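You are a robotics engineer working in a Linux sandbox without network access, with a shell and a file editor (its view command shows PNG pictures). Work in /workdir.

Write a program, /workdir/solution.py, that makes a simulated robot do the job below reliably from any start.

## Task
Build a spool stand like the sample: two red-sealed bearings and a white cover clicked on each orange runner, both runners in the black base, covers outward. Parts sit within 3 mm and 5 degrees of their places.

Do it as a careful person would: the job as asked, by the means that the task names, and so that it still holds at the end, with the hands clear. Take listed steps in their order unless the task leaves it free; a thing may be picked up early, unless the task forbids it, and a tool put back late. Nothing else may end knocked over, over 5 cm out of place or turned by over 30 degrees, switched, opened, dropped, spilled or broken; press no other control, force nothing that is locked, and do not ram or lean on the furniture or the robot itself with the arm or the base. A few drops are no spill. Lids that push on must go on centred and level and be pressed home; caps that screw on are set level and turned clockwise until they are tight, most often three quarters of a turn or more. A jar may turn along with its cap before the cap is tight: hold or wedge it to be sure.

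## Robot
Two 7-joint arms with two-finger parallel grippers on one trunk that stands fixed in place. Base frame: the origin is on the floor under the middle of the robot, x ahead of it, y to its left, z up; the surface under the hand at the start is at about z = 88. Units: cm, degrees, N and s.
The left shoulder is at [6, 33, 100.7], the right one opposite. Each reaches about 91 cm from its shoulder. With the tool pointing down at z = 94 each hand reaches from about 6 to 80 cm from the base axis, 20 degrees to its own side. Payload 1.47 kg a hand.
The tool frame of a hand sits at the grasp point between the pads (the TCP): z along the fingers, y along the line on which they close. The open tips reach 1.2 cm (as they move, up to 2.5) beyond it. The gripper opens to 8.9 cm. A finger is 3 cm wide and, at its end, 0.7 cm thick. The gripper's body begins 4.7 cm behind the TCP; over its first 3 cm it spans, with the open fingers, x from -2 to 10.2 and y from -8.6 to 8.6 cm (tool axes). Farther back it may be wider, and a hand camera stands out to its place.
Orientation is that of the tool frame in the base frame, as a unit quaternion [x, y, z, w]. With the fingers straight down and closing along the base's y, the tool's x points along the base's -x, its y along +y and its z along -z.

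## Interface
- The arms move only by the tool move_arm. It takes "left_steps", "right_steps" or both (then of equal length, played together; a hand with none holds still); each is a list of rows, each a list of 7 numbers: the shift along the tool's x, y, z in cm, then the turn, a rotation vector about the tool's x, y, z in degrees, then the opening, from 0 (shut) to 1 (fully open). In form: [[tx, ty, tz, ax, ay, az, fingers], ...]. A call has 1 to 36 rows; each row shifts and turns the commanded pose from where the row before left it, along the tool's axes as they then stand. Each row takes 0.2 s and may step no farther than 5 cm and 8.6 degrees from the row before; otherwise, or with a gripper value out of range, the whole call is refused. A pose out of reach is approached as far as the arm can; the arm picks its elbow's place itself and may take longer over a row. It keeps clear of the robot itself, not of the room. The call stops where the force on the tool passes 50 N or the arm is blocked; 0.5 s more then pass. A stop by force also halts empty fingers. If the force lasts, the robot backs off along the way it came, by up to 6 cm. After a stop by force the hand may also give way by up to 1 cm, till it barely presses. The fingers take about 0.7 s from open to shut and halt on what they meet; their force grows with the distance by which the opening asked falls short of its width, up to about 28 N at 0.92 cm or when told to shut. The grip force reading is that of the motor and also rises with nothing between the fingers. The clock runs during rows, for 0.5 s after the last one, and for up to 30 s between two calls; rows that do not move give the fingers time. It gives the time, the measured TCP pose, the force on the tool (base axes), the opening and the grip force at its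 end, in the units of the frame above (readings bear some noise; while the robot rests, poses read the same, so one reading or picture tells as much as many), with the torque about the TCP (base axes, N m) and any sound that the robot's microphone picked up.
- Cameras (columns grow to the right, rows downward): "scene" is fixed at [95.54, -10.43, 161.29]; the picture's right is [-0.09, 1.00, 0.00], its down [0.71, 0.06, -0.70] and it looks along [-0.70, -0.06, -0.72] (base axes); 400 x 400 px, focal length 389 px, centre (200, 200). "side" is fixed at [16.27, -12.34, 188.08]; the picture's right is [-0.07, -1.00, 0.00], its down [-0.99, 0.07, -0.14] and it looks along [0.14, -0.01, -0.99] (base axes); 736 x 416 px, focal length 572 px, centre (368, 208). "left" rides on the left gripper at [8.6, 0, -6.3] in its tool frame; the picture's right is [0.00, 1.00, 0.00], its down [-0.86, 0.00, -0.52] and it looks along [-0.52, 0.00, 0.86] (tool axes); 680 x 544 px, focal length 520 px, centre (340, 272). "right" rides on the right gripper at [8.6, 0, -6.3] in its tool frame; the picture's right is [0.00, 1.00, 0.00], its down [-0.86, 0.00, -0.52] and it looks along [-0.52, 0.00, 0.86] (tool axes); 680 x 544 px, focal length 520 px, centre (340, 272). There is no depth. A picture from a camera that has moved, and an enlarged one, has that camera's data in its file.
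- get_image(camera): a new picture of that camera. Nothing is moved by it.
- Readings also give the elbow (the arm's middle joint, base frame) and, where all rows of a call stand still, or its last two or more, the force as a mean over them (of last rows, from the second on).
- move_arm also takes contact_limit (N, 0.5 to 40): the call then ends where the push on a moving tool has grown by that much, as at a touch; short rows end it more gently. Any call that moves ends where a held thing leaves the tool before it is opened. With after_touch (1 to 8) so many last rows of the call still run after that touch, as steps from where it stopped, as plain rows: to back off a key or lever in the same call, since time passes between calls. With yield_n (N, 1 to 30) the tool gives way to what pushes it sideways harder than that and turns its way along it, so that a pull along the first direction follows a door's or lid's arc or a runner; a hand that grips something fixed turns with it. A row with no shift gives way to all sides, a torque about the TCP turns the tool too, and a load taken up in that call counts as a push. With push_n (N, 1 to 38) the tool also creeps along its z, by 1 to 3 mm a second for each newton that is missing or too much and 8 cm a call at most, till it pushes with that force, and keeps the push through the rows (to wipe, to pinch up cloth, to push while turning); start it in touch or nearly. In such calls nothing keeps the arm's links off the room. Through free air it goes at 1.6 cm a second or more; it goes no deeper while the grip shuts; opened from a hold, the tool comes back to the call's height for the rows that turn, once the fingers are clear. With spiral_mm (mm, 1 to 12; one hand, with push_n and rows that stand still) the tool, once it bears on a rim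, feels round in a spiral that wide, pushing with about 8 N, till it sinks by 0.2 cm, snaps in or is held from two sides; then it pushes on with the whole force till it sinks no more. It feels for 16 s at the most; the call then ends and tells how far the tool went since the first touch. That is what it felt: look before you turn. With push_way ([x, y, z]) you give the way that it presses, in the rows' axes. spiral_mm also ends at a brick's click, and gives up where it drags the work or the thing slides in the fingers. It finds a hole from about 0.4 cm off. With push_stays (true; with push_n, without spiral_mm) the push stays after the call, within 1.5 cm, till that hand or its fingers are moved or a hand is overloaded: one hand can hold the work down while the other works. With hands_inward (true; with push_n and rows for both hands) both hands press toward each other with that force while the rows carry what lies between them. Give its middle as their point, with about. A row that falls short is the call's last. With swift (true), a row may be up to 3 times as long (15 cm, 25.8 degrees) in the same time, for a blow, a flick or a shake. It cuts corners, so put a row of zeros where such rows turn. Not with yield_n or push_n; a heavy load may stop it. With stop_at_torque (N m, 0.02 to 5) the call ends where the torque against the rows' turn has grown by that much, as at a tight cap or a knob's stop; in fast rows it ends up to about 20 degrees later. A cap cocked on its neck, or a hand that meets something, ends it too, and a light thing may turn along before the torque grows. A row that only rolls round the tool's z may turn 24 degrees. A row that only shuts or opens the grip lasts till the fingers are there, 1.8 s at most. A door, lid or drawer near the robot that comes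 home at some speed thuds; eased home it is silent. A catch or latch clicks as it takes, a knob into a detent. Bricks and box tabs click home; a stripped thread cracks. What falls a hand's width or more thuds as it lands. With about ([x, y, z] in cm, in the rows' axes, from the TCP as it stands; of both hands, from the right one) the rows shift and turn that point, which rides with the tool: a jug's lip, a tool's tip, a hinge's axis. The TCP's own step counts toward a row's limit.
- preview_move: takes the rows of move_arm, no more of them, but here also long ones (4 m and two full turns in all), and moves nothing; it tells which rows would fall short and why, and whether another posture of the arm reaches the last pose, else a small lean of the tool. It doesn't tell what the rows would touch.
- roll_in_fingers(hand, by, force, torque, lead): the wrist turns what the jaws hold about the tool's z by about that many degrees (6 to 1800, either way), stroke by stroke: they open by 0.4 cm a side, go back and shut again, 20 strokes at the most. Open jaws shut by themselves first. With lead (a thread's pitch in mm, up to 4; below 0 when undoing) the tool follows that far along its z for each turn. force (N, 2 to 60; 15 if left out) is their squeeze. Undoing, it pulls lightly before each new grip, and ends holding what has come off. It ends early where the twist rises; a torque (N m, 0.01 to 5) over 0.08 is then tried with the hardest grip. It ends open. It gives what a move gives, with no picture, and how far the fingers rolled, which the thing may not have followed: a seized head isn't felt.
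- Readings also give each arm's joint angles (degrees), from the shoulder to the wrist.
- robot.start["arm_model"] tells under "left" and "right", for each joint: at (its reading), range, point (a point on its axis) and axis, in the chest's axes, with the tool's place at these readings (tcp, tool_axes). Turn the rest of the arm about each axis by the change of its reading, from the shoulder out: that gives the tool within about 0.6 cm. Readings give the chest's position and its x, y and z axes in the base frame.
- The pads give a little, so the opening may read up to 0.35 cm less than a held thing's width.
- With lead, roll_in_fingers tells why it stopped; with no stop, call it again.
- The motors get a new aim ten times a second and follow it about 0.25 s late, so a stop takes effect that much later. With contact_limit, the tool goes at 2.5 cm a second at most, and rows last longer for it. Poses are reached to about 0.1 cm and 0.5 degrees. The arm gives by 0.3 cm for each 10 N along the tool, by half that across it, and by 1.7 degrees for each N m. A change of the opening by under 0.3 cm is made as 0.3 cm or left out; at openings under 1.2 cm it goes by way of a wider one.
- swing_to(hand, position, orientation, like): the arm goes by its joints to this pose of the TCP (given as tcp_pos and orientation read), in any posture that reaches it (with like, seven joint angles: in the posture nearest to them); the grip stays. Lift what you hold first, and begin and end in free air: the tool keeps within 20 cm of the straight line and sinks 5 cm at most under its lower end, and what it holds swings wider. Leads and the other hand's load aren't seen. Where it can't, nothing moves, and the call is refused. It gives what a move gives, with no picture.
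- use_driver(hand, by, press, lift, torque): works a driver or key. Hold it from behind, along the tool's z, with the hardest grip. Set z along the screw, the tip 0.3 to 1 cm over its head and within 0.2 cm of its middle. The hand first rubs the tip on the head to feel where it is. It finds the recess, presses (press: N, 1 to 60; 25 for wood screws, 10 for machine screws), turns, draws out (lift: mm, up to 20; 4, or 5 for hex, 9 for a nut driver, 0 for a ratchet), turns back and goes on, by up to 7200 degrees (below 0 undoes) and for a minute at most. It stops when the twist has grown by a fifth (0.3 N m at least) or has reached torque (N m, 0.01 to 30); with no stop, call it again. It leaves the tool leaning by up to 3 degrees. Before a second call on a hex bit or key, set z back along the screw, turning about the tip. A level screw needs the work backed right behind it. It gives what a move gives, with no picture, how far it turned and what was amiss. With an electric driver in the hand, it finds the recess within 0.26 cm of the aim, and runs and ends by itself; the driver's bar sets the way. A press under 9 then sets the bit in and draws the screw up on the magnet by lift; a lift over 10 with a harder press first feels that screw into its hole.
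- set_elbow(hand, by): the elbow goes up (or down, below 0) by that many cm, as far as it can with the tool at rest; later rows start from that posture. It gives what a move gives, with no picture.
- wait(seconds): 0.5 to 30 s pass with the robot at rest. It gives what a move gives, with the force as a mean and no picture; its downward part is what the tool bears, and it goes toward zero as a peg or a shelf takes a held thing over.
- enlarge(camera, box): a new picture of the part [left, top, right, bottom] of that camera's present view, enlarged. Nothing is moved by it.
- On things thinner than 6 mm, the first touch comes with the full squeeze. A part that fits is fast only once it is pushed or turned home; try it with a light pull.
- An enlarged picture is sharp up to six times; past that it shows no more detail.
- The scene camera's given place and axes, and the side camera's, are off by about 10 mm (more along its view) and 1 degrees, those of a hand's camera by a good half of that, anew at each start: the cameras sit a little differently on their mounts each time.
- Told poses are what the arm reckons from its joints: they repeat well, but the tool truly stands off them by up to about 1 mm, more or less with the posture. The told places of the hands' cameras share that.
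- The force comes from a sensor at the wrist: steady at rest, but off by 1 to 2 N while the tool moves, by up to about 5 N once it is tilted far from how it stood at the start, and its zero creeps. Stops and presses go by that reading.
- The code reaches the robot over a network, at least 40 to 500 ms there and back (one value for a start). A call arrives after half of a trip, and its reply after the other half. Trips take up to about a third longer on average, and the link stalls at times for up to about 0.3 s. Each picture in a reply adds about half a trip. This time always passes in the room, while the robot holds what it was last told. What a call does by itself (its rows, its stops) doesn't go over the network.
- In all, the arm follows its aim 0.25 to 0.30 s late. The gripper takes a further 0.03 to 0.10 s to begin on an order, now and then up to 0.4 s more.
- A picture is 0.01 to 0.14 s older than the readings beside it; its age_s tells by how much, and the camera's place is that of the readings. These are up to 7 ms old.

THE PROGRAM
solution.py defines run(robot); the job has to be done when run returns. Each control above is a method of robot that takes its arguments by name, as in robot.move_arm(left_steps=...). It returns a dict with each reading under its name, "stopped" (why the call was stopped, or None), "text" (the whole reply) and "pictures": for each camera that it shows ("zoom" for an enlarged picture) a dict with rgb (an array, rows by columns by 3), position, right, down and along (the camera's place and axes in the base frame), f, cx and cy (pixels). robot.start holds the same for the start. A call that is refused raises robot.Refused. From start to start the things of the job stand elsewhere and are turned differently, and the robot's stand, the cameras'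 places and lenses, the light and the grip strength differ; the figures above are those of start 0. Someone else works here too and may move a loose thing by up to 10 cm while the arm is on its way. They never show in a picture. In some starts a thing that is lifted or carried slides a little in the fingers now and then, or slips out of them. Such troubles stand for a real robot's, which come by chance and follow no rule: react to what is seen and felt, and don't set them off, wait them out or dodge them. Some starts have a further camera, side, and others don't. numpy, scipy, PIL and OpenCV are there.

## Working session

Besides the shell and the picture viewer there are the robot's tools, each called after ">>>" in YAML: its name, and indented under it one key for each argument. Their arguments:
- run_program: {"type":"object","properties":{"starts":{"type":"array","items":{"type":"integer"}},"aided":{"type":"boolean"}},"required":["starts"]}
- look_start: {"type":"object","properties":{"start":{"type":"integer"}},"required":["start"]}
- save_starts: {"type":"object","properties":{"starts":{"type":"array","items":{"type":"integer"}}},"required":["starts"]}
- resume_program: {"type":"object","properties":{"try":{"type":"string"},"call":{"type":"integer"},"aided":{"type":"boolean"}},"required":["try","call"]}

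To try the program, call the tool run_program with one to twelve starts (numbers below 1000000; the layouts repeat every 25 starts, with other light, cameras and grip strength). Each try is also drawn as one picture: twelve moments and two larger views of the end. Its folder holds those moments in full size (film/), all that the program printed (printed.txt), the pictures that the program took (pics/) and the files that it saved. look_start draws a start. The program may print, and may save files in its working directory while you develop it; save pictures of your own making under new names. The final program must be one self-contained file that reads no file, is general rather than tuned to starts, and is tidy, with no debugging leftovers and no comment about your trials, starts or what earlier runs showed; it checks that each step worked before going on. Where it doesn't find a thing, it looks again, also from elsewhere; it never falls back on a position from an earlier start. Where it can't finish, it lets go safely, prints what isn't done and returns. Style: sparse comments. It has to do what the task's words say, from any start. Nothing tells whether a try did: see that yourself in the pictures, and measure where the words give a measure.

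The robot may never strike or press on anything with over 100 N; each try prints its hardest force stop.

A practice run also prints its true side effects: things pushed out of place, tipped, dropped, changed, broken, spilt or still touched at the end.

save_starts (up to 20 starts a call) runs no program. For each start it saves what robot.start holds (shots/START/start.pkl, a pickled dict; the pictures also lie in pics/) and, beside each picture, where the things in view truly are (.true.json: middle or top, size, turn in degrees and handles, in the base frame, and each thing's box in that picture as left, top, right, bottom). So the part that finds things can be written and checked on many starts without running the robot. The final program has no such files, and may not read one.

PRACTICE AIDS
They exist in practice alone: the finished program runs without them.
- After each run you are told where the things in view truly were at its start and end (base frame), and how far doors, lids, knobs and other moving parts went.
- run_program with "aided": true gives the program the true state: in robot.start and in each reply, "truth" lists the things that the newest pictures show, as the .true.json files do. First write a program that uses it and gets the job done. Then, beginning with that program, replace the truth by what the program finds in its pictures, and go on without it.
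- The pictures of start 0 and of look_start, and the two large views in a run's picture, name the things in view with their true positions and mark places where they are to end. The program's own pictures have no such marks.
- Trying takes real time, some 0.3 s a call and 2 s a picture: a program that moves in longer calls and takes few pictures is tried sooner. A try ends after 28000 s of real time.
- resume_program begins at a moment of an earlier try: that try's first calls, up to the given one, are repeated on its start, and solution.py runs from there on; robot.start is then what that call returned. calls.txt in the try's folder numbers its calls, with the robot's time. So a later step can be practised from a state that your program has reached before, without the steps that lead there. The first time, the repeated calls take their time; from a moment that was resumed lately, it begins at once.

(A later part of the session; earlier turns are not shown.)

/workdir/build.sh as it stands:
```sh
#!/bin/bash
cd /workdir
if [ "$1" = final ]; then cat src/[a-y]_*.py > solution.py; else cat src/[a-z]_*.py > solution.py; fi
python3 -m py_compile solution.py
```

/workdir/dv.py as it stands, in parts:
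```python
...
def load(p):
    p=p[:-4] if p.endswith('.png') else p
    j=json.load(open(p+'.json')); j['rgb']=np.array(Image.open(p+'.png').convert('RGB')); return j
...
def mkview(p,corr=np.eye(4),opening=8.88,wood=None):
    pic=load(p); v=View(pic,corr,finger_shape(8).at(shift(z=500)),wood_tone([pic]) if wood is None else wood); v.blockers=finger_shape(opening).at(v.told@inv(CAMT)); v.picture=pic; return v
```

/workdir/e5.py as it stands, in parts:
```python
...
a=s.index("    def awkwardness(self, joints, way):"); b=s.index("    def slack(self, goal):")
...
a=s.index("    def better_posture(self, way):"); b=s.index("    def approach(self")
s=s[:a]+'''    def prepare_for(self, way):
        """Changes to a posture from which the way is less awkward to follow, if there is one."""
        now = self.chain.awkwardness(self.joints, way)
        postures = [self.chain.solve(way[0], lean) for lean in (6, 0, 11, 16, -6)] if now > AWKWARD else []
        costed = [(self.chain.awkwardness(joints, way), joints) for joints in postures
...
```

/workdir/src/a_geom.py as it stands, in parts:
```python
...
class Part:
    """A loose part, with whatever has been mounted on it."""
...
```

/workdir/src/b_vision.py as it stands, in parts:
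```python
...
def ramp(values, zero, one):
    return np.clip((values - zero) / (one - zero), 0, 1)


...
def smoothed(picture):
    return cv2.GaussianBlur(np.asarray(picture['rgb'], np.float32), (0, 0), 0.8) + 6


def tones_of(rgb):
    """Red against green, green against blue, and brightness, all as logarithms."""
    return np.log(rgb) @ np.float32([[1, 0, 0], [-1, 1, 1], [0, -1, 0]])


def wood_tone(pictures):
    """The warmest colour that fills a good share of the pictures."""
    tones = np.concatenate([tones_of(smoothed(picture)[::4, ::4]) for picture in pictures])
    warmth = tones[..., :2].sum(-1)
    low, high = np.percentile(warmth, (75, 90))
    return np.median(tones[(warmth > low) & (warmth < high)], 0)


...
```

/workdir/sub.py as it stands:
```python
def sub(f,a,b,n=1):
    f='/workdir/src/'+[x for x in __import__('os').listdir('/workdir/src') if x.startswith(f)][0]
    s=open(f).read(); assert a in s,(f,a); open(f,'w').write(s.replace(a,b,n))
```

View /workdir/v/a.png

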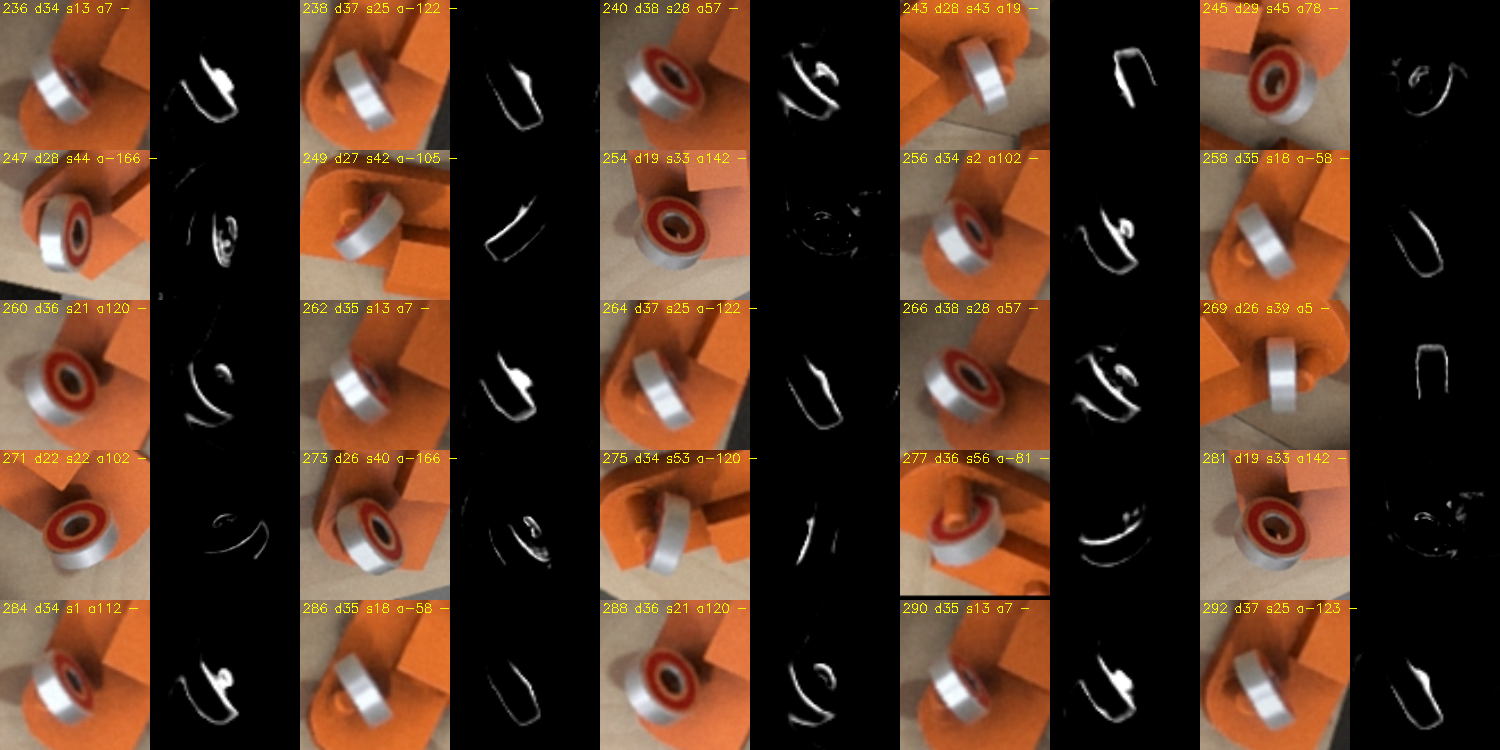

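```bash
cd /workdir; cat > t30.py <<'EOF'
from dv import *
items=[('029_start5013',254,'left'),('029_start5013',271,'left'),('029_start5013',260,'left'),('028_start5014',276,'left'),('028_start5013',304,'left'),('029_start5026',None,'left'),('029_start5029',None,'right'),('029_start5022',None,'left')]
T=[]
for i,(run,n,side) in enumerate(items):
    files=sorted(glob.glob(f'runs/{run}/pics/*_{side}.png'))
    f=f'runs/{run}/pics/{n}_{side}.png' if n else files[16]
    v=mkview(f,wood=wood_tone([load(g) for g in files[:3]]))
    t=tones_of(smoothed(v.picture))-v.wood; m=t[...,0]>0.2
    bgr=np.asarray(v.picture['rgb'])[...,::-1]; P=np.full((300,360,3),255,np.uint8)
    for g in np.arange(0,1.8,0.5): cv2.line(P,(int(g*200),0),(int(g*200),300),(200,200,200)); cv2.line(P,(0,int(220-g*200)),(360,int(220-g*200)),(200,200,200))
    x=np.clip(t[m][:,0]*200,0,359).astype(int); y=np.clip(220-t[m][:,1]*200,0,299).astype(int); P[y,x]=bgr[m]
    T.append(np.hstack([cv2.resize(bgr,(375,300)),P]))
cv2.imwrite('v/a.png',np.vstack([np.hstack(T[i:i+2]) for i in range(0,8,2)]))
EOF
python3 t30.py
```

```text
(no output)
```

View /workdir/v/a.png

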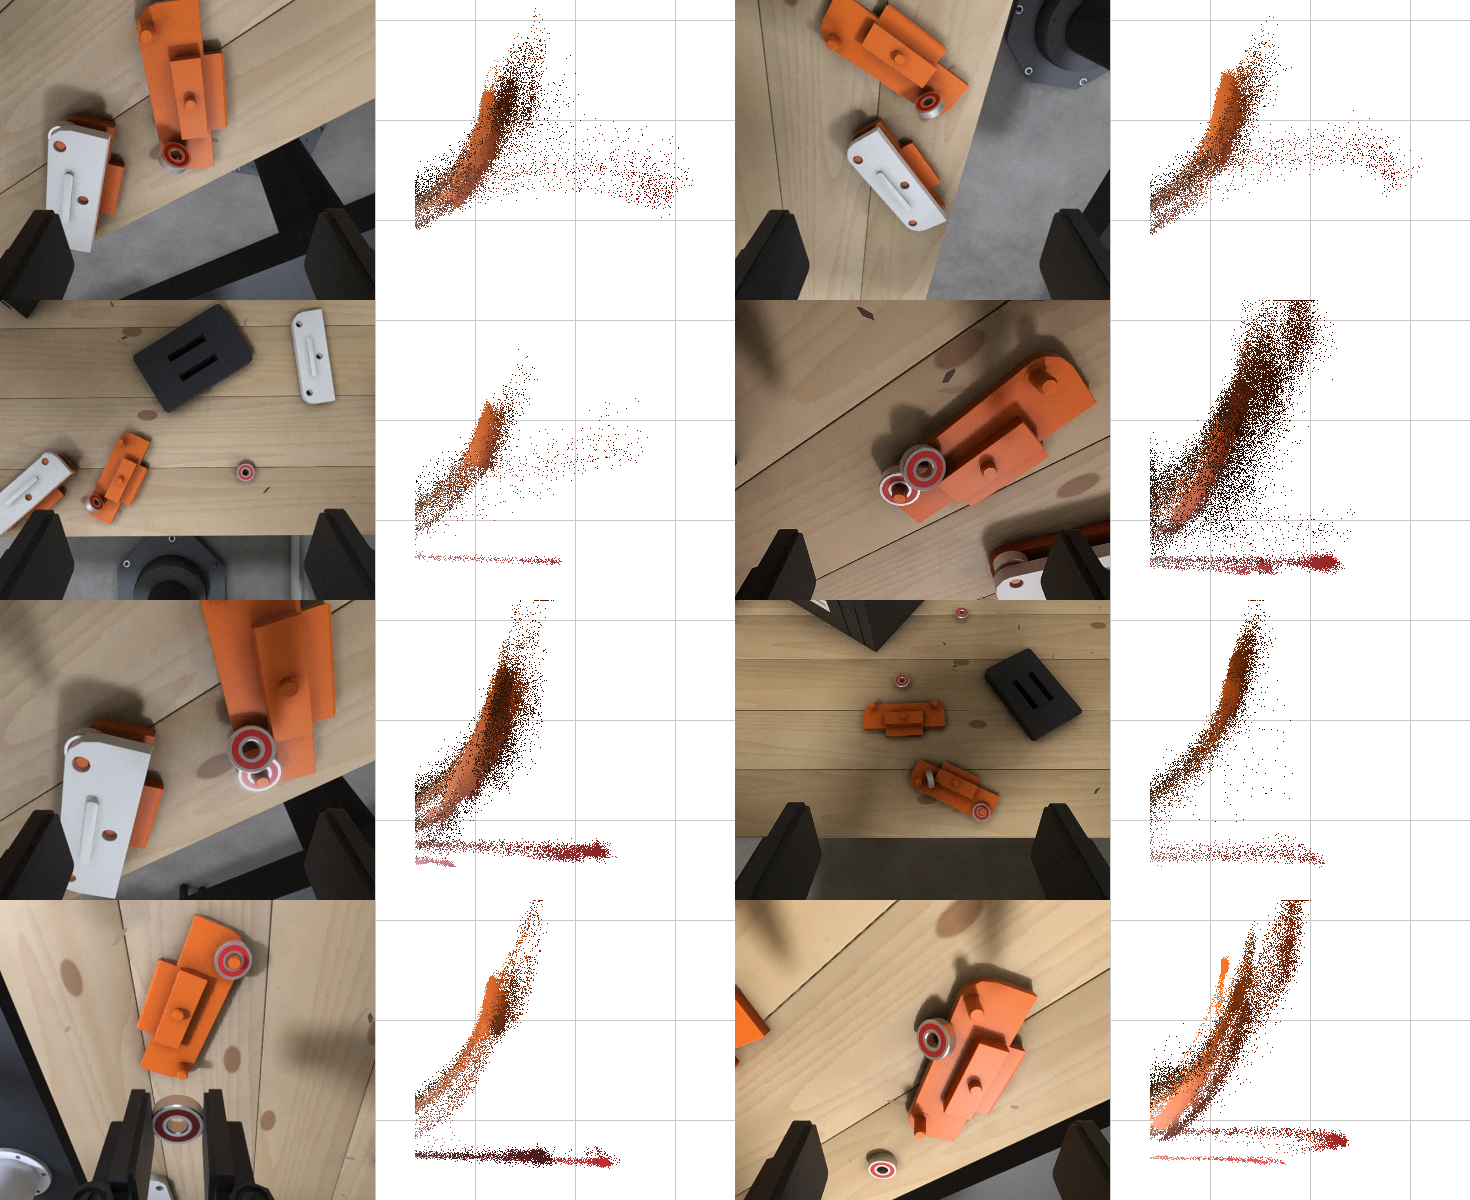

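```bash
cd /workdir; (python3 t4.py 2>&1 | tail -8 | cut -c1-200); cat > p.py <<'EOF'
from sub import sub
sub('b', """            'red': ramp(warm - yellow, 0.15, 0.33) * ramp(yellow, 0.08, -0.02),
""", """            'red': np.maximum(ramp(warm - yellow, 0.15, 0.33) * ramp(yellow, 0.08, -0.02),
                              ramp(warm - yellow / 2, 0.55, 0.7)),
""")
EOF
python3 p.py; ./build.sh; echo after; (python3 t4.py 2>&1 | tail -8 | cut -c1-200); python3 t29.py 029_start5013 "(52.0,3.3,89.9)" 235 330
```

```text
miss 7right runner [499.189 431.94 ]
miss start0/ 10 cover [287.24  242.149]
runner 116 [0.605 0.848 0.922 0.943]
cover 117 [0.673 0.811 0.914 0.969]
bearing 251 [0.613 1.    1.    1.   ]
base 48 [0.801 0.836 0.908 0.973]
1.1611107641191625
after
miss 7right runner [499.189 431.94 ]
miss start0/ 10 cover [287.24  242.149]
runner 116 [0.605 0.848 0.922 0.943]
cover 117 [0.673 0.811 0.914 0.969]
bearing 251 [0.613 1.    1.    1.   ]
base 48 [0.801 0.836 0.908 0.973]
1.069034957174045
```

View /workdir/v/a.png

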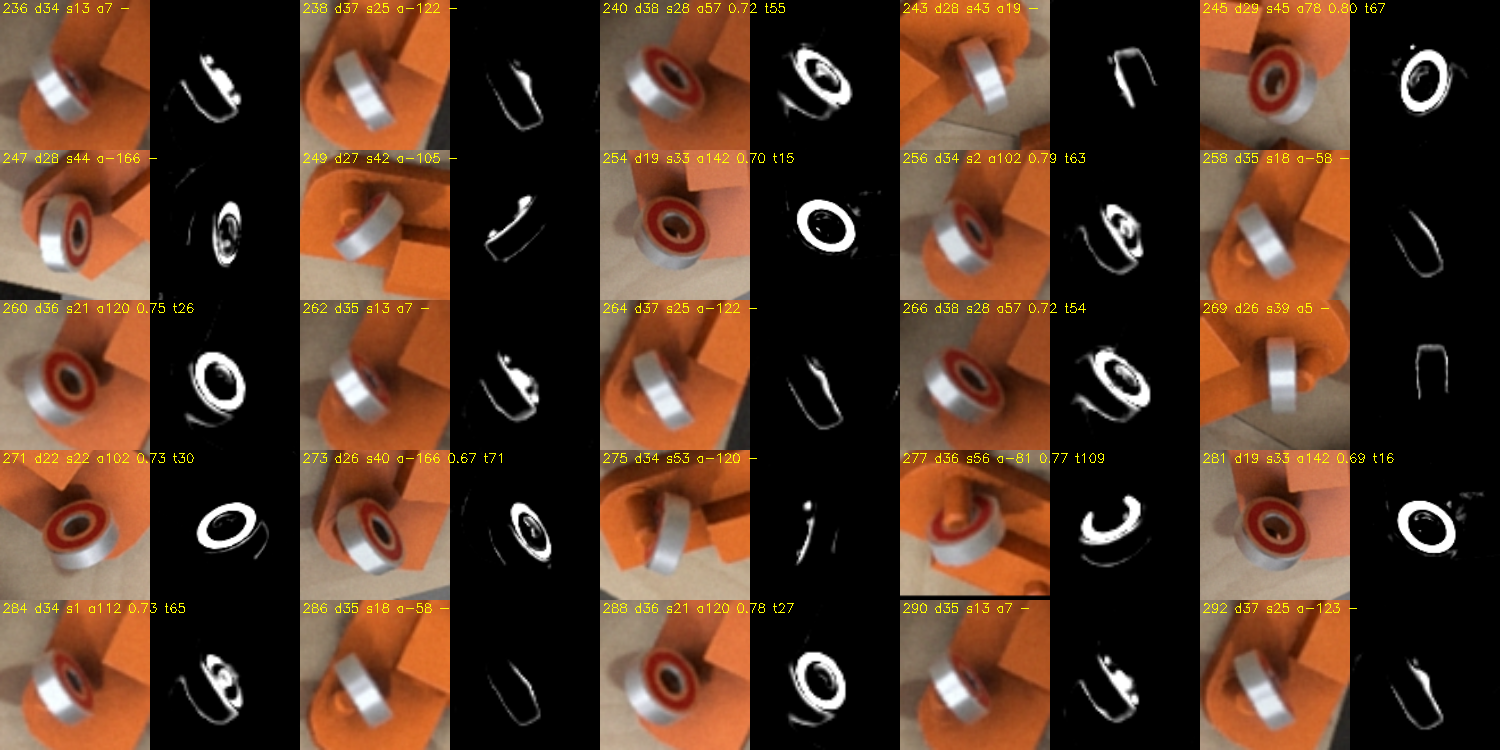

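```bash
cd /workdir; ./build.sh; cp -r src src_bak030
ls runs/029_start5013 | grep -v ^fit
```

```text
calls.txt
film
film.png
floor.png
log.txt
pics
printed.txt
solution.py
```

>>> run_program:
  starts: [1051,1052,1053,1054,1055,1056,1057,1058,1059,5013,5026,3014]
  aided: true

```text
start 1051: the program ran to its end; ended at 691 s after 345 calls; force stops 0; side effects: none; picture: runs/030_start1051/film.png
truly, at the start (base frame, cm): stand base middle [67.1, -10.5, 88.7], turned -150.0 degrees; runner middle [53.5, 0.9, 89.1], turned 64.0 degrees; red-sealed bearing middle [54.5, -9.3, 88.3], turned -112.0 degrees; red-sealed bearing middle [82.0, -1.3, 88.3], turned -41.0 degrees; runner middle [63.0, 7.6, 89.1], turned -88.0 degrees; red-sealed bearing middle [49.1, -15.2, 88.3], turned 158.0 degrees; red-sealed bearing middle [69.3, 8.0, 88.3], turned 156.0 degrees; runner cover middle [54.1, -27.1, 88.5], turned -105.0 degrees; runner cover middle [67.8, -28.0, 88.5], turned 33.0 degrees; sample stand middle [60.9, -42.9, 90.8], turned -119.0 degrees
truly, at the end (base frame, cm): stand base middle [67.2, -10.5, 88.7], turned -151.0 degrees; runner middle [66.2, -8.7, 90.8], turned -151.0 degrees; red-sealed bearing middle [62.5, -10.6, 92.4], turned 29.0 degrees; red-sealed bearing middle [72.0, -10.3, 92.4], turned 29.0 degrees; runner middle [68.2, -12.3, 90.8], turned 29.0 degrees; red-sealed bearing middle [69.9, -6.6, 92.4], turned 29.0 degrees; red-sealed bearing middle [64.6, -14.4, 92.4], turned 29.0 degrees; runner cover middle [68.7, -13.2, 91.3], turned 29.0 degrees; runner cover middle [65.7, -7.8, 91.3], turned -151.0 degrees; blue plug middle [54.7, 49.9, 88.5], turned -90.0 degrees; sample stand middle [60.9, -42.9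, 90.8], turned -119.0 degrees
truly, parts that move: spares case latch slides from 0 (shut) to 26 (open) mm: 0 at the start, 0 to 0 on the way, 0 at the end; spares case lid turns from 0 (shut) to 96 (open) degrees: -0 at the start, -0 to -0 on the way, -0 at the end; printer door turns from 0 (shut) to 100 (open) degrees: 57.1 at the start, 57.1 to 57.1 on the way, 57.1 at the end
Setback: the right hand missed a bearing.
Setback: a bearing slipped out of the right hand.
Setback: a cover slipped out of the right hand.
Setback: a runner slipped out of the left hand.
JUDGE [[0.03, 0.03], [0.04, 0.04], [0.09, 0.09, 0.08, 0.07]]
calls 344 cpu 145 overhang -0.3

start 1052: the program ran to its end; ended at 660 s after 330 calls; force stops 0; side effects: none; picture: runs/030_start1052/film.png
truly, at the start (base frame, cm): stand base middle [53.0, -19.1, 88.7], turned -1.0 degrees; runner middle [33.6, 19.6, 89.1], turned -127.0 degrees; red-sealed bearing middle [33.7, -18.5, 88.3], turned 28.0 degrees; red-sealed bearing middle [49.3, 2.9, 88.3], turned 44.0 degrees; runner middle [45.4, 13.3, 89.1], turned -108.0 degrees; red-sealed bearing middle [39.6, -18.3, 88.3], turned 5.0 degrees; red-sealed bearing middle [39.1, 2.9, 88.3], turned 96.0 degrees; runner cover middle [42.4, -3.9, 88.5], turned -7.0 degrees; runner cover middle [57.8, -6.5, 88.5], turned -3.0 degrees; sample stand middle [39.6, -39.4, 90.8], turned -146.0 degrees; spares case latch middle [60.6, 22.0, 96.5], slid to 0.0 (shut 0.0, open 2.6); spares case lid middle [66.6, 17.7, 97.7], turned to -0.0 degrees (shut 0.0, open 96.0); spares case middle [66.4, 17.9, 92.4], turned -125.0 degrees; printed pulley middle [69.5, -26.2, 88.5], turned -90.0 degrees; printed pulley middle [71.0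, -22.0, 88.5], turned -90.0 degrees; ball bearing middle [71.3, -35.4, 88.3], turned -90.0 degrees
truly, at the end (base frame, cm): stand base middle [53.1, -19.0, 88.7], turned -1.0 degrees; runner middle [53.1, -16.9, 90.8], turned 179.0 degrees; red-sealed bearing middle [48.9, -21.1, 92.4], turned -1.0 degrees; red-sealed bearing middle [48.9, -16.8, 92.4], turned -1.0 degrees; runner middle [53.1, -21.1, 90.8], turned -1.0 degrees; red-sealed bearing middle [57.3, -21.2, 92.4], turned 179.0 degrees; red-sealed bearing middle [57.3, -16.9, 92.4], turned 179.0 degrees; runner cover middle [53.2, -15.9, 91.3], turned 179.0 degrees; runner cover middle [53.1, -22.1, 91.3], turned -1.0 degrees; sample stand middle [39.6, -39.4, 90.8], turned -146.0 degrees; blue plug middle [34.7, 49.9, 88.5], turned -90.0 degrees; spares case latch middle [60.6, 22.0, 96.5], slid to 0.0 (shut 0.0, open 2.6); spares case lid middle [66.6, 17.7, 97.7], turned to -0.0 degrees (shut 0.0, open 96.0)
truly, parts that move: spares case latch slides from 0 (shut) to 26 (open) mm: 0 at the start, 0 to 0 on the way, 0 at the end; spares case lid turns from 0 (shut) to 96 (open) degrees: -0 at the start, -0 to -0 on the way, -0 at the end; printer door turns from 0 (shut) to 100 (open) degrees: 57.1 at the start, 57.1 to 57.1 on the way, 57.1 at the end; black screwdriver trigger slides from 0 (shut) to 5 (open) mm: -0 at the start, -0 to -0 on the way, -0 at the end
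Setback: a runner slipped out of the left hand.
Setback: a bearing slipped out of the left hand.
Setback: a cover slipped out of the left hand.
Setback: a bearing has moved.
Setback: a runner slipped out of the left hand.
JUDGE [[0.07, 0.07], [0.06, 0.07], [0.08, 0.06, 0.06, 0.08]]
calls 329 cpu 162 overhang 0.1

start 1053: the program ran to its end; ended at 779 s after 385 calls; force stops 0; side effects: none; picture: runs/030_start1053/film.png
truly, at the start (base frame, cm): stand base middle [70.1, -9.1, 88.7], turned -17.0 degrees; runner middle [55.2, -0.7, 89.1], turned 179.0 degrees; red-sealed bearing middle [49.2, -12.0, 88.3], turned 30.0 degrees; red-sealed bearing middle [76.6, -20.0, 88.3], turned 12.0 degrees; runner middle [65.6, 10.1, 89.1], turned -109.0 degrees; red-sealed bearing middle [53.2, 13.2, 88.3], turned -118.0 degrees; red-sealed bearing middle [56.0, -27.4, 88.3], turned 63.0 degrees; runner cover middle [72.4, -25.5, 88.5], turned -2.0 degrees; runner cover middle [62.7, -22.7, 88.5], turned -90.0 degrees; sample stand middle [72.5, -38.4, 90.8], turned -151.0 degrees
truly, at the end (base frame, cm): stand base middle [63.3, -12.0, 88.7], turned -16.0 degrees; runner middle [62.7, -14.0, 90.8], turned -16.0 degrees; red-sealed bearing middle [58.6, -12.9, 92.4], turned 164.0 degrees; red-sealed bearing middle [59.8, -8.8, 92.4], turned -16.0 degrees; runner middle [63.8, -10.0, 90.8], turned 164.0 degrees; red-sealed bearing middle [66.7, -15.2, 92.4], turned -16.0 degrees; red-sealed bearing middle [67.9, -11.1, 92.4], turned -16.0 degrees; runner cover middle [64.1, -9.0, 91.3], turned 164.0 degrees; runner cover middle [62.4, -15.0, 91.3], turned -16.0 degrees
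truly, parts that move: spares case latch slides from 0 (shut) to 26 (open) mm: 0 at the start, 0 to 0 on the way, 0 at the end; spares case lid turns from 0 (shut) to 96 (open) degrees: -0 at the start, -0 to -0 on the way, -0 at the end; printer door turns from 0 (shut) to 100 (open) degrees: 57.1 at the start, 57.1 to 57.1 on the way, 57.1 at the end; lamp key slides from 0 (shut) to 2 (open) mm: -0 at the start, -0 to -0 on the way, -0 at the end; black screwdriver trigger slides from 0 (shut) to 5 (open) mm: -0 at the start, -0 to -0 on the way, -0 at the end
Setback: a bearing slipped out of the right hand.
Setback: a cover slipped out of the right hand.
Setback: a runner slipped out of the left hand.
Setback: a base slipped out of the right hand.
Setback: a runner slipped out of the left hand.
JUDGE [[0.05, 0.08], [0.07, 0.06], [0.07, 0.07, 0.08, 0.07]]
calls 384 cpu 164 overhang -0.3

start 1054: the program ran to its end; ended at 748 s after 365 calls; force stops 0; side effects: none; picture: runs/030_start1054/film.png
truly, at the start (base frame, cm): stand base middle [60.4, -9.8, 88.7], turned -90.0 degrees; runner middle [36.1, 5.4, 89.1], turned -111.0 degrees; red-sealed bearing middle [49.0, -24.6, 88.3], turned 96.0 degrees; red-sealed bearing middle [47.3, -29.0, 88.3], turned 169.0 degrees; runner middle [47.9, 10.6, 89.1], turned -86.0 degrees; red-sealed bearing middle [47.8, -8.9, 88.3], turned 117.0 degrees; red-sealed bearing middle [53.0, 0.1, 88.3], turned -50.0 degrees; runner cover middle [34.5, -21.7, 88.5], turned -84.0 degrees; runner cover middle [36.8, -8.2, 88.5], turned -99.0 degrees; spares case latch middle [60.6, 22.0, 96.5], slid to 0.0 (shut 0.0, open 2.6); sample stand middle [43.4, -41.3, 90.8], turned -103.0 degrees; spares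 case lid middle [66.6, 17.7, 97.7], turned to -0.0 degrees (shut 0.0, open 96.0); spares case middle [66.4, 17.9, 92.4], turned -125.0 degrees
truly, at the end (base frame, cm): stand base middle [60.6, -9.6, 88.7], turned -90.0 degrees; runner middle [58.5, -9.7, 90.8], turned -90.0 degrees; red-sealed bearing middle [62.8, -13.8, 92.4], turned -89.0 degrees; red-sealed bearing middle [62.7, -5.4, 92.4], turned 91.0 degrees; runner middle [62.7, -9.6, 90.8], turned 91.0 degrees; red-sealed bearing middle [58.4, -5.5, 92.4], turned 90.0 degrees; red-sealed bearing middle [58.5, -13.9, 92.4], turned 90.0 degrees; runner cover middle [63.8, -9.6, 91.3], turned 91.0 degrees; runner cover middle [57.5, -9.7, 91.3], turned -90.0 degrees; sample stand middle [43.4, -41.3, 90.8], turned -103.0 degrees; blue plug middle [34.6, 49.9, 88.5], turned -90.0 degrees; spares case latch middle [60.6, 22.0, 96.5], slid to 0.0 (shut 0.0, open 2.6); spares case lid middle [66.6, 17.7, 97.7], turned to -0.0 degrees (shut 0.0, open 96.0)
truly, parts that move: spares case latch slides from 0 (shut) to 26 (open) mm: 0 at the start, 0 to 0 on the way, 0 at the end; spares case lid turns from 0 (shut) to 96 (open) degrees: -0 at the start, -0 to -0 on the way, -0 at the end; printer door turns from 0 (shut) to 100 (open) degrees: 57.1 at the start, 57.1 to 57.1 on the way, 57.1 at the end; black screwdriver trigger slides from 0 (shut) to 5 (open) mm: -0 at the start, -0 to -0 on the way, -0 at the end; bit case lid turns from 0 (shut) to 110 (open) degrees: -0 at the start, -0 to -0 on the way, -0 at the end
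Setback: a bearing slipped out of the right hand.
Setback: a cover slipped out of the right hand.
Setback: the right hand met something on its way.
Setback: a runner slipped out of the right hand.
Setback: a runner slipped out of the left hand.
JUDGE [[0.12, 0.06], [0.11, 0.11], [0.07, 0.07, 0.13, 0.11]]
calls 364 cpu 182 overhang 0.2

start 1055: the program ran to its end; ended at 766 s after 305 calls; force stops 0; side effects: none; picture: runs/030_start1055/film.png
truly, at the start (base frame, cm): stand base middle [80.0, -11.2, 88.7], turned 56.0 degrees; runner middle [56.0, -0.3, 89.1], turned -96.0 degrees; red-sealed bearing middle [54.6, 8.9, 88.3], turned -9.0 degrees; red-sealed bearing middle [70.2, -15.7, 88.3], turned 168.0 degrees; runner middle [62.8, 13.8, 89.1], turned -107.0 degrees; red-sealed bearing middle [65.3, -1.3, 88.3], turned -129.0 degrees; red-sealed bearing middle [56.6, -12.9, 88.3], turned 72.0 degrees; runner cover middle [53.2, -32.3, 88.5], turned -68.0 degrees; runner cover middle [72.4, -24.4, 88.5], turned 157.0 degrees
truly, at the end (base frame, cm): stand base middle [80.0, -11.2, 88.7], turned 56.0 degrees; runner middle [56.0, -0.3, 89.1], turned -96.0 degrees; red-sealed bearing middle [57.3, -4.6, 89.2], turned 70.0 degrees; red-sealed bearing middle [70.2, -15.7, 88.3], turned 168.0 degrees; runner middle [62.8, 13.8, 89.1], turned -107.0 degrees; red-sealed bearing middle [58.2, 3.7, 89.2], turned -117.0 degrees; red-sealed bearing middle [56.6, -12.9, 88.3], turned 72.0 degrees; runner cover middle [53.2, -32.3, 88.5], turned -68.0 degrees; runner cover middle [56.3, -0.3, 90.7], turned -97.0 degrees; sample stand middle [66.9, -41.6, 90.8], turned -123.0 degrees
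truly, parts that move: spares case latch slides from 0 (shut) to 26 (open) mm: 0 at the start, 0 to 0 on the way, 0 at the end; spares case lid turns from 0 (shut) to 96 (open) degrees: -0 at the start, -0 to -0 on the way, -0 at the end; printer door turns from 0 (shut) to 100 (open) degrees: 57.1 at the start, 57.1 to 57.1 on the way, 57.1 at the end; lamp key slides from 0 (shut) to 2 (open) mm: -0 at the start, -0 to -0 on the way, -0 at the end
Setback: a bearing slipped out of the right hand.
Setback: a cover slipped out of the right hand.
Setback: a cover slipped out of the right hand.
Setback: a runner cannot be found.
Setback: a bearing cannot be found.
Setback: a bearing cannot be found.
Setback: the bearing is out of reach.
Setback: the bearing is out of reach.
Setback: the bearing is out of reach.
Setback: the bearing is out of reach.
Setback: the bearing is out of reach.
Setback: the bearing is out of reach.
Setback: the bearing is out of reach.
Setback: the bearing is out of reach.
Setback: the bearing is out of reach.
Setback: the bearing is out of reach.
Setback: the bearing is out of reach.
Not finished, as the work no longer gets on: 3 bearing(s) not mounted, 2 cover(s) not mounted, 2 runner(s) not mounted.
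JUDGE [[24.4, 28.5], [33.41, 23.04], [20.84, 7.36, 24.81, 19.71]]
calls 304 cpu 180 overhang -1.1

start 1056: the program ran to its end; ended at 833 s after 347 calls; force stops 1, the hardest at 50 N; side effects: none; picture: runs/030_start1056/film.png
truly, at the start (base frame, cm): stand base middle [48.8, -8.1, 88.7], turned 157.0 degrees; runner middle [33.9, 13.6, 89.1], turned 83.0 degrees; red-sealed bearing middle [48.8, 23.1, 88.3], turned -154.0 degrees; red-sealed bearing middle [33.0, -18.1, 88.3], turned 36.0 degrees; runner middle [45.0, 10.5, 89.1], turned -106.0 degrees; red-sealed bearing middle [38.7, -29.1, 88.3], turned -3.0 degrees; red-sealed bearing middle [33.8, 1.8, 88.3], turned 3.0 degrees; runner cover middle [33.5, -8.9, 88.5], turned 43.0 degrees; runner cover middle [48.2, -23.4, 88.5], turned 27.0 degrees; spares case latch middle [60.6, 22.0, 96.5], slid to 0.0 (shut 0.0, open 2.6); spares case lid middle [66.6, 17.7, 97.7], turned to -0.0 degrees (shut 0.0, open 96.0); spares case middle [66.4, 17.9, 92.4], turned -125.0 degrees; sample stand middle [45.0, -39.6, 90.8], turned -110.0 degrees
truly, at the end (base frame, cm): stand base middle [49.0, -7.8, 88.7], turned 157.0 degrees; runner middle [48.2, -9.7, 90.8], turned -23.0 degrees; red-sealed bearing middle [52.0, -11.5, 92.4], turned -23.0 degrees; red-sealed bearing middle [53.7, -7.5, 92.4], turned 157.0 degrees; runner middle [49.8, -5.9, 90.8], turned 157.0 degrees; red-sealed bearing middle [45.9, -4.2, 92.4], turned 157.0 degrees; red-sealed bearing middle [44.3, -8.2, 92.4], turned -23.0 degrees; runner cover middle [47.8, -10.7, 91.3], turned -23.0 degrees; runner cover middle [50.2, -4.9, 91.3], turned 157.0 degrees; sample stand middle [45.0, -39.6, 90.8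], turned -110.0 degrees; blue plug middle [34.7, 49.9, 88.5], turned -90.0 degrees; spares case latch middle [60.6, 22.0, 96.5], slid to -0.0 (shut 0.0, open 2.6); spares case lid middle [66.6, 17.7, 97.7], turned to -0.0 degrees (shut 0.0, open 96.0)
truly, parts that move: spares case latch slides from 0 (shut) to 26 (open) mm: 0 at the start, 0 to 0 on the way, -0 at the end; spares case lid turns from 0 (shut) to 96 (open) degrees: -0 at the start, -0 to -0 on the way, -0 at the end; printer door turns from 0 (shut) to 100 (open) degrees: 57.1 at the start, 57.1 to 57.1 on the way, 57.1 at the end
Setback: a bearing slipped out of the left hand.
Setback: a cover slipped out of the left hand.
Setback: a runner slipped out of the right hand.
JUDGE [[0.03, 0.03], [0.06, 0.06], [0.1, 0.06, 0.08, 0.09]]
calls 346 cpu 189 overhang -0.1

start 1057: the program ran to its end; ended at 736 s after 356 calls; force stops 0; side effects: none; picture: runs/030_start1057/film.png
truly, at the start (base frame, cm): stand base middle [77.2, -11.7, 88.7], turned -98.0 degrees; runner middle [53.8, -8.7, 89.1], turned -108.0 degrees; red-sealed bearing middle [63.8, -20.6, 88.3], turned -38.0 degrees; red-sealed bearing middle [67.3, -15.8, 88.3], turned -44.0 degrees; runner middle [64.0, -6.3, 89.1], turned -103.0 degrees; red-sealed bearing middle [56.3, 15.6, 88.3], turned 51.0 degrees; red-sealed bearing middle [65.6, 12.7, 88.3], turned -105.0 degrees; runner cover middle [54.8, -22.3, 88.5], turned 177.0 degrees; runner cover middle [64.2, -33.0, 88.5], turned -176.0 degrees; spares case latch middle [80.6, 17.0, 96.5], slid to 0.0 (shut 0.0, open 2.6)
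truly, at the end (base frame, cm): stand base middle [65.7, -18.2, 88.7], turned -97.0 degrees; runner middle [67.7, -18.5, 90.8], turned 83.0 degrees; red-sealed bearing middle [68.3, -14.3, 92.4], turned -97.0 degrees; red-sealed bearing middle [67.3, -22.7, 92.4], turned 84.0 degrees; runner middle [63.6, -18.0, 90.8], turned -97.0 degrees; red-sealed bearing middle [64.0, -13.8, 92.4], turned 83.0 degrees; red-sealed bearing middle [63.0, -22.1, 92.4], turned 84.0 degrees; runner cover middle [68.8, -18.6, 91.3], turned 83.0 degrees; runner cover middle [62.6, -17.8, 91.3], turned -97.0 degrees
truly, parts that move: spares case latch slides from 0 (shut) to 26 (open) mm: 0 at the start, 0 to 0 on the way, 0 at the end; printer door turns from 0 (shut) to 100 (open) degrees: 57.1 at the start, 57.1 to 57.1 on the way, 57.1 at the end; spares case lid turns from 0 (shut) to 96 (open) degrees: -0 at the start, -0 to -0 on the way, -0 at the end; black screwdriver trigger slides from 0 (shut) to 5 (open) mm: -0 at the start, -0 to -0 on the way, -0 at the end; lamp key slides from 0 (shut) to 2 (open) mm: -0 at the start, -0 to -0 on the way, -0 at the end
Setback: a runner slipped out of the right hand.
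Setback: a bearing slipped out of the left hand.
Setback: a base slipped out of the right hand.
JUDGE [[0.07, 0.09], [0.05, 0.05], [0.07, 0.08, 0.1, 0.08]]
calls 355 cpu 155 overhang -1.0

start 1058: the program ran to its end; ended at 1022 s after 425 calls; force stops 1, the hardest at 50 N; side effects: none; picture: runs/030_start1058/film.png
truly, at the start (base frame, cm): stand base middle [68.3, -8.3, 88.7], turned -6.0 degrees; runner middle [55.9, 10.2, 89.1], turned -100.0 degrees; red-sealed bearing middle [55.6, -4.1, 88.3], turned 67.0 degrees; red-sealed bearing middle [65.5, -22.5, 88.3], turned -140.0 degrees; runner middle [69.4, 10.7, 89.1], turned -100.0 degrees; red-sealed bearing middle [68.5, -34.3, 88.3], turned -32.0 degrees; red-sealed bearing middle [55.0, -9.6, 88.3], turned 102.0 degrees; runner cover middle [56.6, -21.3, 88.5], turned -87.0 degrees; runner cover middle [76.1, -22.8, 88.5], turned -100.0 degrees; sample stand middle [58.5, -39.9, 90.8], turned -116.0 degrees
truly, at the end (base frame, cm): stand base middle [63.2, -12.0, 88.7], turned -8.0 degrees; runner middle [62.9, -14.0, 90.8], turned -7.0 degrees; red-sealed bearing middle [58.8, -13.6, 92.4], turned 173.0 degrees; red-sealed bearing middle [67.7, -10.4, 92.4], turned 172.0 degrees; runner middle [63.5, -10.0, 90.8], turned 172.0 degrees; red-sealed bearing middle [59.4, -9.3, 92.4], turned -8.0 degrees; red-sealed bearing middle [67.1, -14.7, 92.4], turned 173.0 degrees; runner cover middle [62.8, -15.1, 91.3], turned -7.0 degrees; runner cover middle [63.7, -8.9, 91.3], turned 172.0 degrees; sample stand middle [58.5, -39.9, 90.8], turned -116.0 degrees
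truly, parts that move: spares case latch slides from 0 (shut) to 26 (open) mm: 0 at the start, 0 to 0 on the way, 0 at the end; spares case lid turns from 0 (shut) to 96 (open) degrees: -0 at the start, -0 to -0 on the way, -0 at the end; printer door turns from 0 (shut) to 100 (open) degrees: 57.1 at the start, 57.1 to 57.1 on the way, 57.1 at the end; lamp key slides from 0 (shut) to 2 (open) mm: -0 at the start, -0 to -0 on the way, -0 at the end; lower lamp neck turns from -60 (shut) to 60 (open) degrees: 0 at the start, 0 to 0 on the way, 0 at the end
Setback: a bearing slipped out of the left hand.
Setback: a cover has moved.
Setback: a runner slipped out of the left hand.
Setback: a cover slipped out of the right hand.
Setback: a base slipped out of the right hand.
JUDGE [[0.04, 0.04], [0.06, 0.08], [0.11, 0.08, 0.09, 0.06]]
calls 424 cpu 166 overhang -1.0

start 1059: the program ran to its end; ended at 688 s after 358 calls; force stops 0; side effects: none; picture: runs/030_start1059/film.png
truly, at the start (base frame, cm): stand base middle [51.2, -6.5, 88.7], turned 57.0 degrees; runner middle [35.4, 15.9, 89.1], turned 73.0 degrees; red-sealed bearing middle [37.4, -10.1, 88.3], turned 62.0 degrees; red-sealed bearing middle [38.7, -3.6, 88.3], turned -101.0 degrees; runner middle [47.6, 13.6, 89.1], turned -75.0 degrees; red-sealed bearing middle [38.0, 1.2, 88.3], turned 158.0 degrees; red-sealed bearing middle [57.0, -19.0, 88.3], turned 125.0 degrees; runner cover middle [34.2, -24.8, 88.5], turned -73.0 degrees; runner cover middle [45.4, -25.1, 88.5], turned 116.0 degrees; spares case latch middle [60.6, 22.0, 96.5], slid to 0.0 (shut 0.0, open 2.6); spares case lid middle [66.6, 17.7, 97.7], turned to -0.0 degrees (shut 0.0, open 96.0); sample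 stand middle [47.0, -41.9, 90.8], turned -125.0 degrees; spares case middle [66.4, 17.9, 92.4], turned -125.0 degrees; printer door middle [79.3, 2.9, 105.3], turned to 57.1 degrees (shut 0.0, open 100.0)
truly, at the end (base frame, cm): stand base middle [51.4, -6.6, 88.7], turned 57.0 degrees; runner middle [49.6, -5.5, 90.8], turned -123.0 degrees; red-sealed bearing middle [51.0, -11.3, 92.4], turned -123.0 degrees; red-sealed bearing middle [47.2, -8.9, 92.4], turned 57.0 degrees; runner middle [53.1, -7.7, 90.8], turned 57.0 degrees; red-sealed bearing middle [51.8, -1.9, 92.4], turned 57.0 degrees; red-sealed bearing middle [55.5, -4.2, 92.4], turned 57.0 degrees; runner cover middle [48.8, -4.9, 91.3], turned -123.0 degrees; runner cover middle [54.0, -8.3, 91.3], turned 57.0 degrees; sample stand middle [47.0, -41.9, 90.8], turned -125.0 degrees; spares case latch middle [60.6, 22.0, 96.5], slid to 0.0 (shut 0.0, open 2.6); spares case lid middle [66.6, 17.7, 97.7], turned to -0.0 degrees (shut 0.0, open 96.0)
truly, parts that move: spares case latch slides from 0 (shut) to 26 (open) mm: 0 at the start, 0 to 0 on the way, 0 at the end; spares case lid turns from 0 (shut) to 96 (open) degrees: -0 at the start, -0 to -0 on the way, -0 at the end; printer door turns from 0 (shut) to 100 (open) degrees: 57.1 at the start, 57.1 to 57.1 on the way, 57.1 at the end; upper lamp neck turns from -25 (shut) to 25 (open) degrees: 0 at the start, 0 to 0 on the way, 0 at the end; right belt tension knob turns from 0 (shut) to 180 (open) degrees: 180 at the start, 180 to 180 on the way, 180 at the end; black screwdriver trigger slides from 0 (shut) to 5 (open) mm: -0 at the start, -0 to -0 on the way, -0 at the end; lamp key slides from 0 (shut) to 2 (open) mm: -0 at the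 start, -0 to -0 on the way, -0 at the end; bit case lid turns from 0 (shut) to 110 (open) degrees: -0 at the start, -0 to -0 on the way, -0 at the end
Setback: a runner slipped out of the left hand.
Setback: the right hand met something on its way.
Setback: a cover slipped out of the right hand.
JUDGE [[0.09, 0.04], [0.04, 0.04], [0.11, 0.13, 0.11, 0.06]]
calls 357 cpu 147 overhang -0.3

start 5013: the program ran to its end; ended at 812 s after 422 calls; force stops 0; side effects: none; picture: runs/030_start5013/film.png
truly, at the start (base frame, cm): stand base middle [69.2, -8.4, 88.7], turned -59.0 degrees; runner middle [52.8, 10.7, 89.1], turned -50.0 degrees; red-sealed bearing middle [58.3, -7.3, 88.3], turned -62.0 degrees; red-sealed bearing middle [57.3, -0.7, 88.3], turned 63.0 degrees; runner middle [66.6, 7.2, 89.1], turned -48.0 degrees; red-sealed bearing middle [55.4, -14.7, 88.3], turned -50.0 degrees; red-sealed bearing middle [49.3, -9.8, 88.3], turned -150.0 degrees; runner cover middle [55.9, -23.6, 88.5], turned -91.0 degrees; runner cover middle [69.4, -23.0, 88.5], turned 8.0 degrees
truly, at the end (base frame, cm): stand base middle [63.3, -12.1, 88.7], turned -59.0 degrees; runner middle [65.1, -11.0, 90.8], turned 121.0 degrees; red-sealed bearing middle [63.0, -7.4, 92.4], turned 121.0 degrees; red-sealed bearing middle [67.3, -14.6, 92.4], turned 121.0 degrees; runner middle [61.5, -13.2, 90.8], turned -59.0 degrees; red-sealed bearing middle [63.6, -16.8, 92.4], turned 121.0 degrees; red-sealed bearing middle [59.3, -9.6, 92.4], turned -59.0 degrees; runner cover middle [66.0, -10.5, 91.3], turned 121.0 degrees; runner cover middle [60.6, -13.7, 91.3], turned -59.0 degrees; sample stand middle [62.6, -38.0, 90.8], turned -139.0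 degrees
truly, parts that move: spares case lid turns from 0 (shut) to 96 (open) degrees: -0 at the start, -0 to -0 on the way, -0 at the end; printer door turns from 0 (shut) to 100 (open) degrees: 57.1 at the start, 57.1 to 57.1 on the way, 57.1 at the end; spares case latch slides from 0 (shut) to 26 (open) mm: 0 at the start, 0 to 0 on the way, 0 at the end; lamp key slides from 0 (shut) to 2 (open) mm: -0 at the start, -0 to -0 on the way, -0 at the end
Setback: a bearing slipped out of the left hand.
Setback: a bearing slipped out of the right hand.
Setback: a bearing slipped out of the left hand.
JUDGE [[0.07, 0.07], [0.06, 0.06], [0.06, 0.05, 0.06, 0.05]]
calls 421 cpu 141 overhang 0.6

start 5026: the program ran to its end; ended at 859 s after 432 calls; force stops 0; side effects: none; picture: runs/030_start5026/film.png
truly, at the start (base frame, cm): stand base middle [67.1, -10.5, 88.7], turned -150.0 degrees; runner middle [53.5, 0.9, 89.1], turned 64.0 degrees; red-sealed bearing middle [54.5, -9.3, 88.3], turned -112.0 degrees; red-sealed bearing middle [82.0, -1.3, 88.3], turned -41.0 degrees; runner middle [63.0, 7.6, 89.1], turned -88.0 degrees; red-sealed bearing middle [49.1, -15.2, 88.3], turned 158.0 degrees; red-sealed bearing middle [69.3, 8.0, 88.3], turned 156.0 degrees; runner cover middle [54.1, -27.1, 88.5], turned -105.0 degrees; runner cover middle [67.8, -28.0, 88.5], turned 33.0 degrees; sample stand middle [60.9, -42.9, 90.8], turned -119.0 degrees
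truly, at the end (base frame, cm): stand base middle [67.2, -10.5, 88.7], turned -150.0 degrees; runner middle [68.2, -12.4, 90.8], turned 29.0 degrees; red-sealed bearing middle [64.7, -14.5, 92.4], turned -151.0 degrees; red-sealed bearing middle [62.5, -10.8, 92.4], turned 30.0 degrees; runner middle [66.2, -8.8, 90.8], turned -150.0 degrees; red-sealed bearing middle [72.0, -10.4, 92.4], turned -151.0 degrees; red-sealed bearing middle [69.8, -6.6, 92.4], turned 30.0 degrees; runner cover middle [65.7, -7.9, 91.3], turned -150.0 degrees; runner cover middle [68.8, -13.3, 91.3], turned 29.0 degrees; blue plug middle [54.6, 49.9, 88.5], turned -90.0 degrees; sample stand middle [60.9, -42.9, 90.8], turned -119.0 degrees
truly, parts that move: spares case latch slides from 0 (shut) to 26 (open) mm: 0 at the start, 0 to 0 on the way, 0 at the end; spares case lid turns from 0 (shut) to 96 (open) degrees: -0 at the start, -0 to -0 on the way, -0 at the end; printer door turns from 0 (shut) to 100 (open) degrees: 57.1 at the start, 57.1 to 57.1 on the way, 57.1 at the end
Setback: a bearing slipped out of the right hand.
Setback: a bearing slipped out of the right hand.
Setback: a bearing slipped out of the left hand.
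Setback: a bearing slipped out of the left hand.
JUDGE [[0.13, 0.08], [0.11, 0.13], [0.1, 0.08, 0.17, 0.09]]
calls 431 cpu 162 overhang -0.5

start 3014: the program ran to its end; ended at 589 s after 282 calls; force stops 0; side effects: none; picture: runs/030_start3014/film.png
truly, at the start (base frame, cm): stand base middle [59.1, -8.2, 88.7], turned -3.0 degrees; runner middle [37.0, -0.7, 89.1], turned -104.0 degrees; red-sealed bearing middle [29.9, 12.1, 88.3], turned -54.0 degrees; red-sealed bearing middle [42.2, -31.0, 88.3], turned -40.0 degrees; runner middle [47.9, 0.7, 89.1], turned -81.0 degrees; red-sealed bearing middle [44.8, -18.9, 88.3], turned 104.0 degrees; red-sealed bearing middle [49.6, -9.5, 88.3], turned 141.0 degrees; runner cover middle [32.9, -28.3, 88.5], turned 99.0 degrees; runner cover middle [57.1, -21.3, 88.5], turned 39.0 degrees; spares case latch middle [60.6, 22.0, 96.5], slid to 0.0 (shut 0.0, open 2.6); spares case lid middle [66.6, 17.7, 97.7], turned to -0.0 degrees (shut 0.0, open 96.0); spares case middle [66.4, 17.9, 92.4], turned -125.0 degrees; sample stand middle [50.4, -38.4, 90.8], turned -90.0 degrees; printer door middle [79.3, 2.9, 105.3], turned to 57.1 degrees (shut 0.0, open 100.0)
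truly, at the end (base frame, cm): stand base middle [59.2, -8.1, 88.7], turned -2.0 degrees; runner middle [59.3, -6.0, 90.8], turned 178.0 degrees; red-sealed bearing middle [63.5, -6.1, 92.4], turned 178.0 degrees; red-sealed bearing middle [63.3, -10.4, 92.4], turned 178.0 degrees; runner middle [59.1, -10.1, 90.8], turned -2.0 degrees; red-sealed bearing middle [54.9, -10.1, 92.4], turned -2.0 degrees; red-sealed bearing middle [55.1, -5.8, 92.4], turned 178.0 degrees; runner cover middle [59.3, -5.0, 91.3], turned 178.0 degrees; runner cover middle [59.1, -11.2, 91.3], turned -2.0 degrees; blue plug middle [34.7, 49.9, 88.5], turned -90.0 degrees; sample stand middle [50.4, -38.4, 90.8], turned -90.0 degrees; spares case latch middle [60.6, 22.0, 96.5], slid to 0.0 (shut 0.0, open 2.6); spares case lid middle [66.6, 17.7, 97.7], turned to -0.0 degrees (shut 0.0, open 96.0)
truly, parts that move: spares case latch slides from 0 (shut) to 26 (open) mm: 0 at the start, 0 to 0 on the way, 0 at the end; spares case lid turns from 0 (shut) to 96 (open) degrees: -0 at the start, -0 to -0 on the way, -0 at the end; printer door turns from 0 (shut) to 100 (open) degrees: 57.1 at the start, 57.1 to 57.1 on the way, 57.1 at the end; black screwdriver trigger slides from 0 (shut) to 5 (open) mm: -0 at the start, -0 to -0 on the way, -0 at the end
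Setback in flip a cover slipped out of the right hand
Setback: a bearing has moved.
JUDGE [[0.07, 0.06], [0.04, 0.04], [0.05, 0.06, 0.05, 0.06]]
calls 281 cpu 139 overhang 0.1
```

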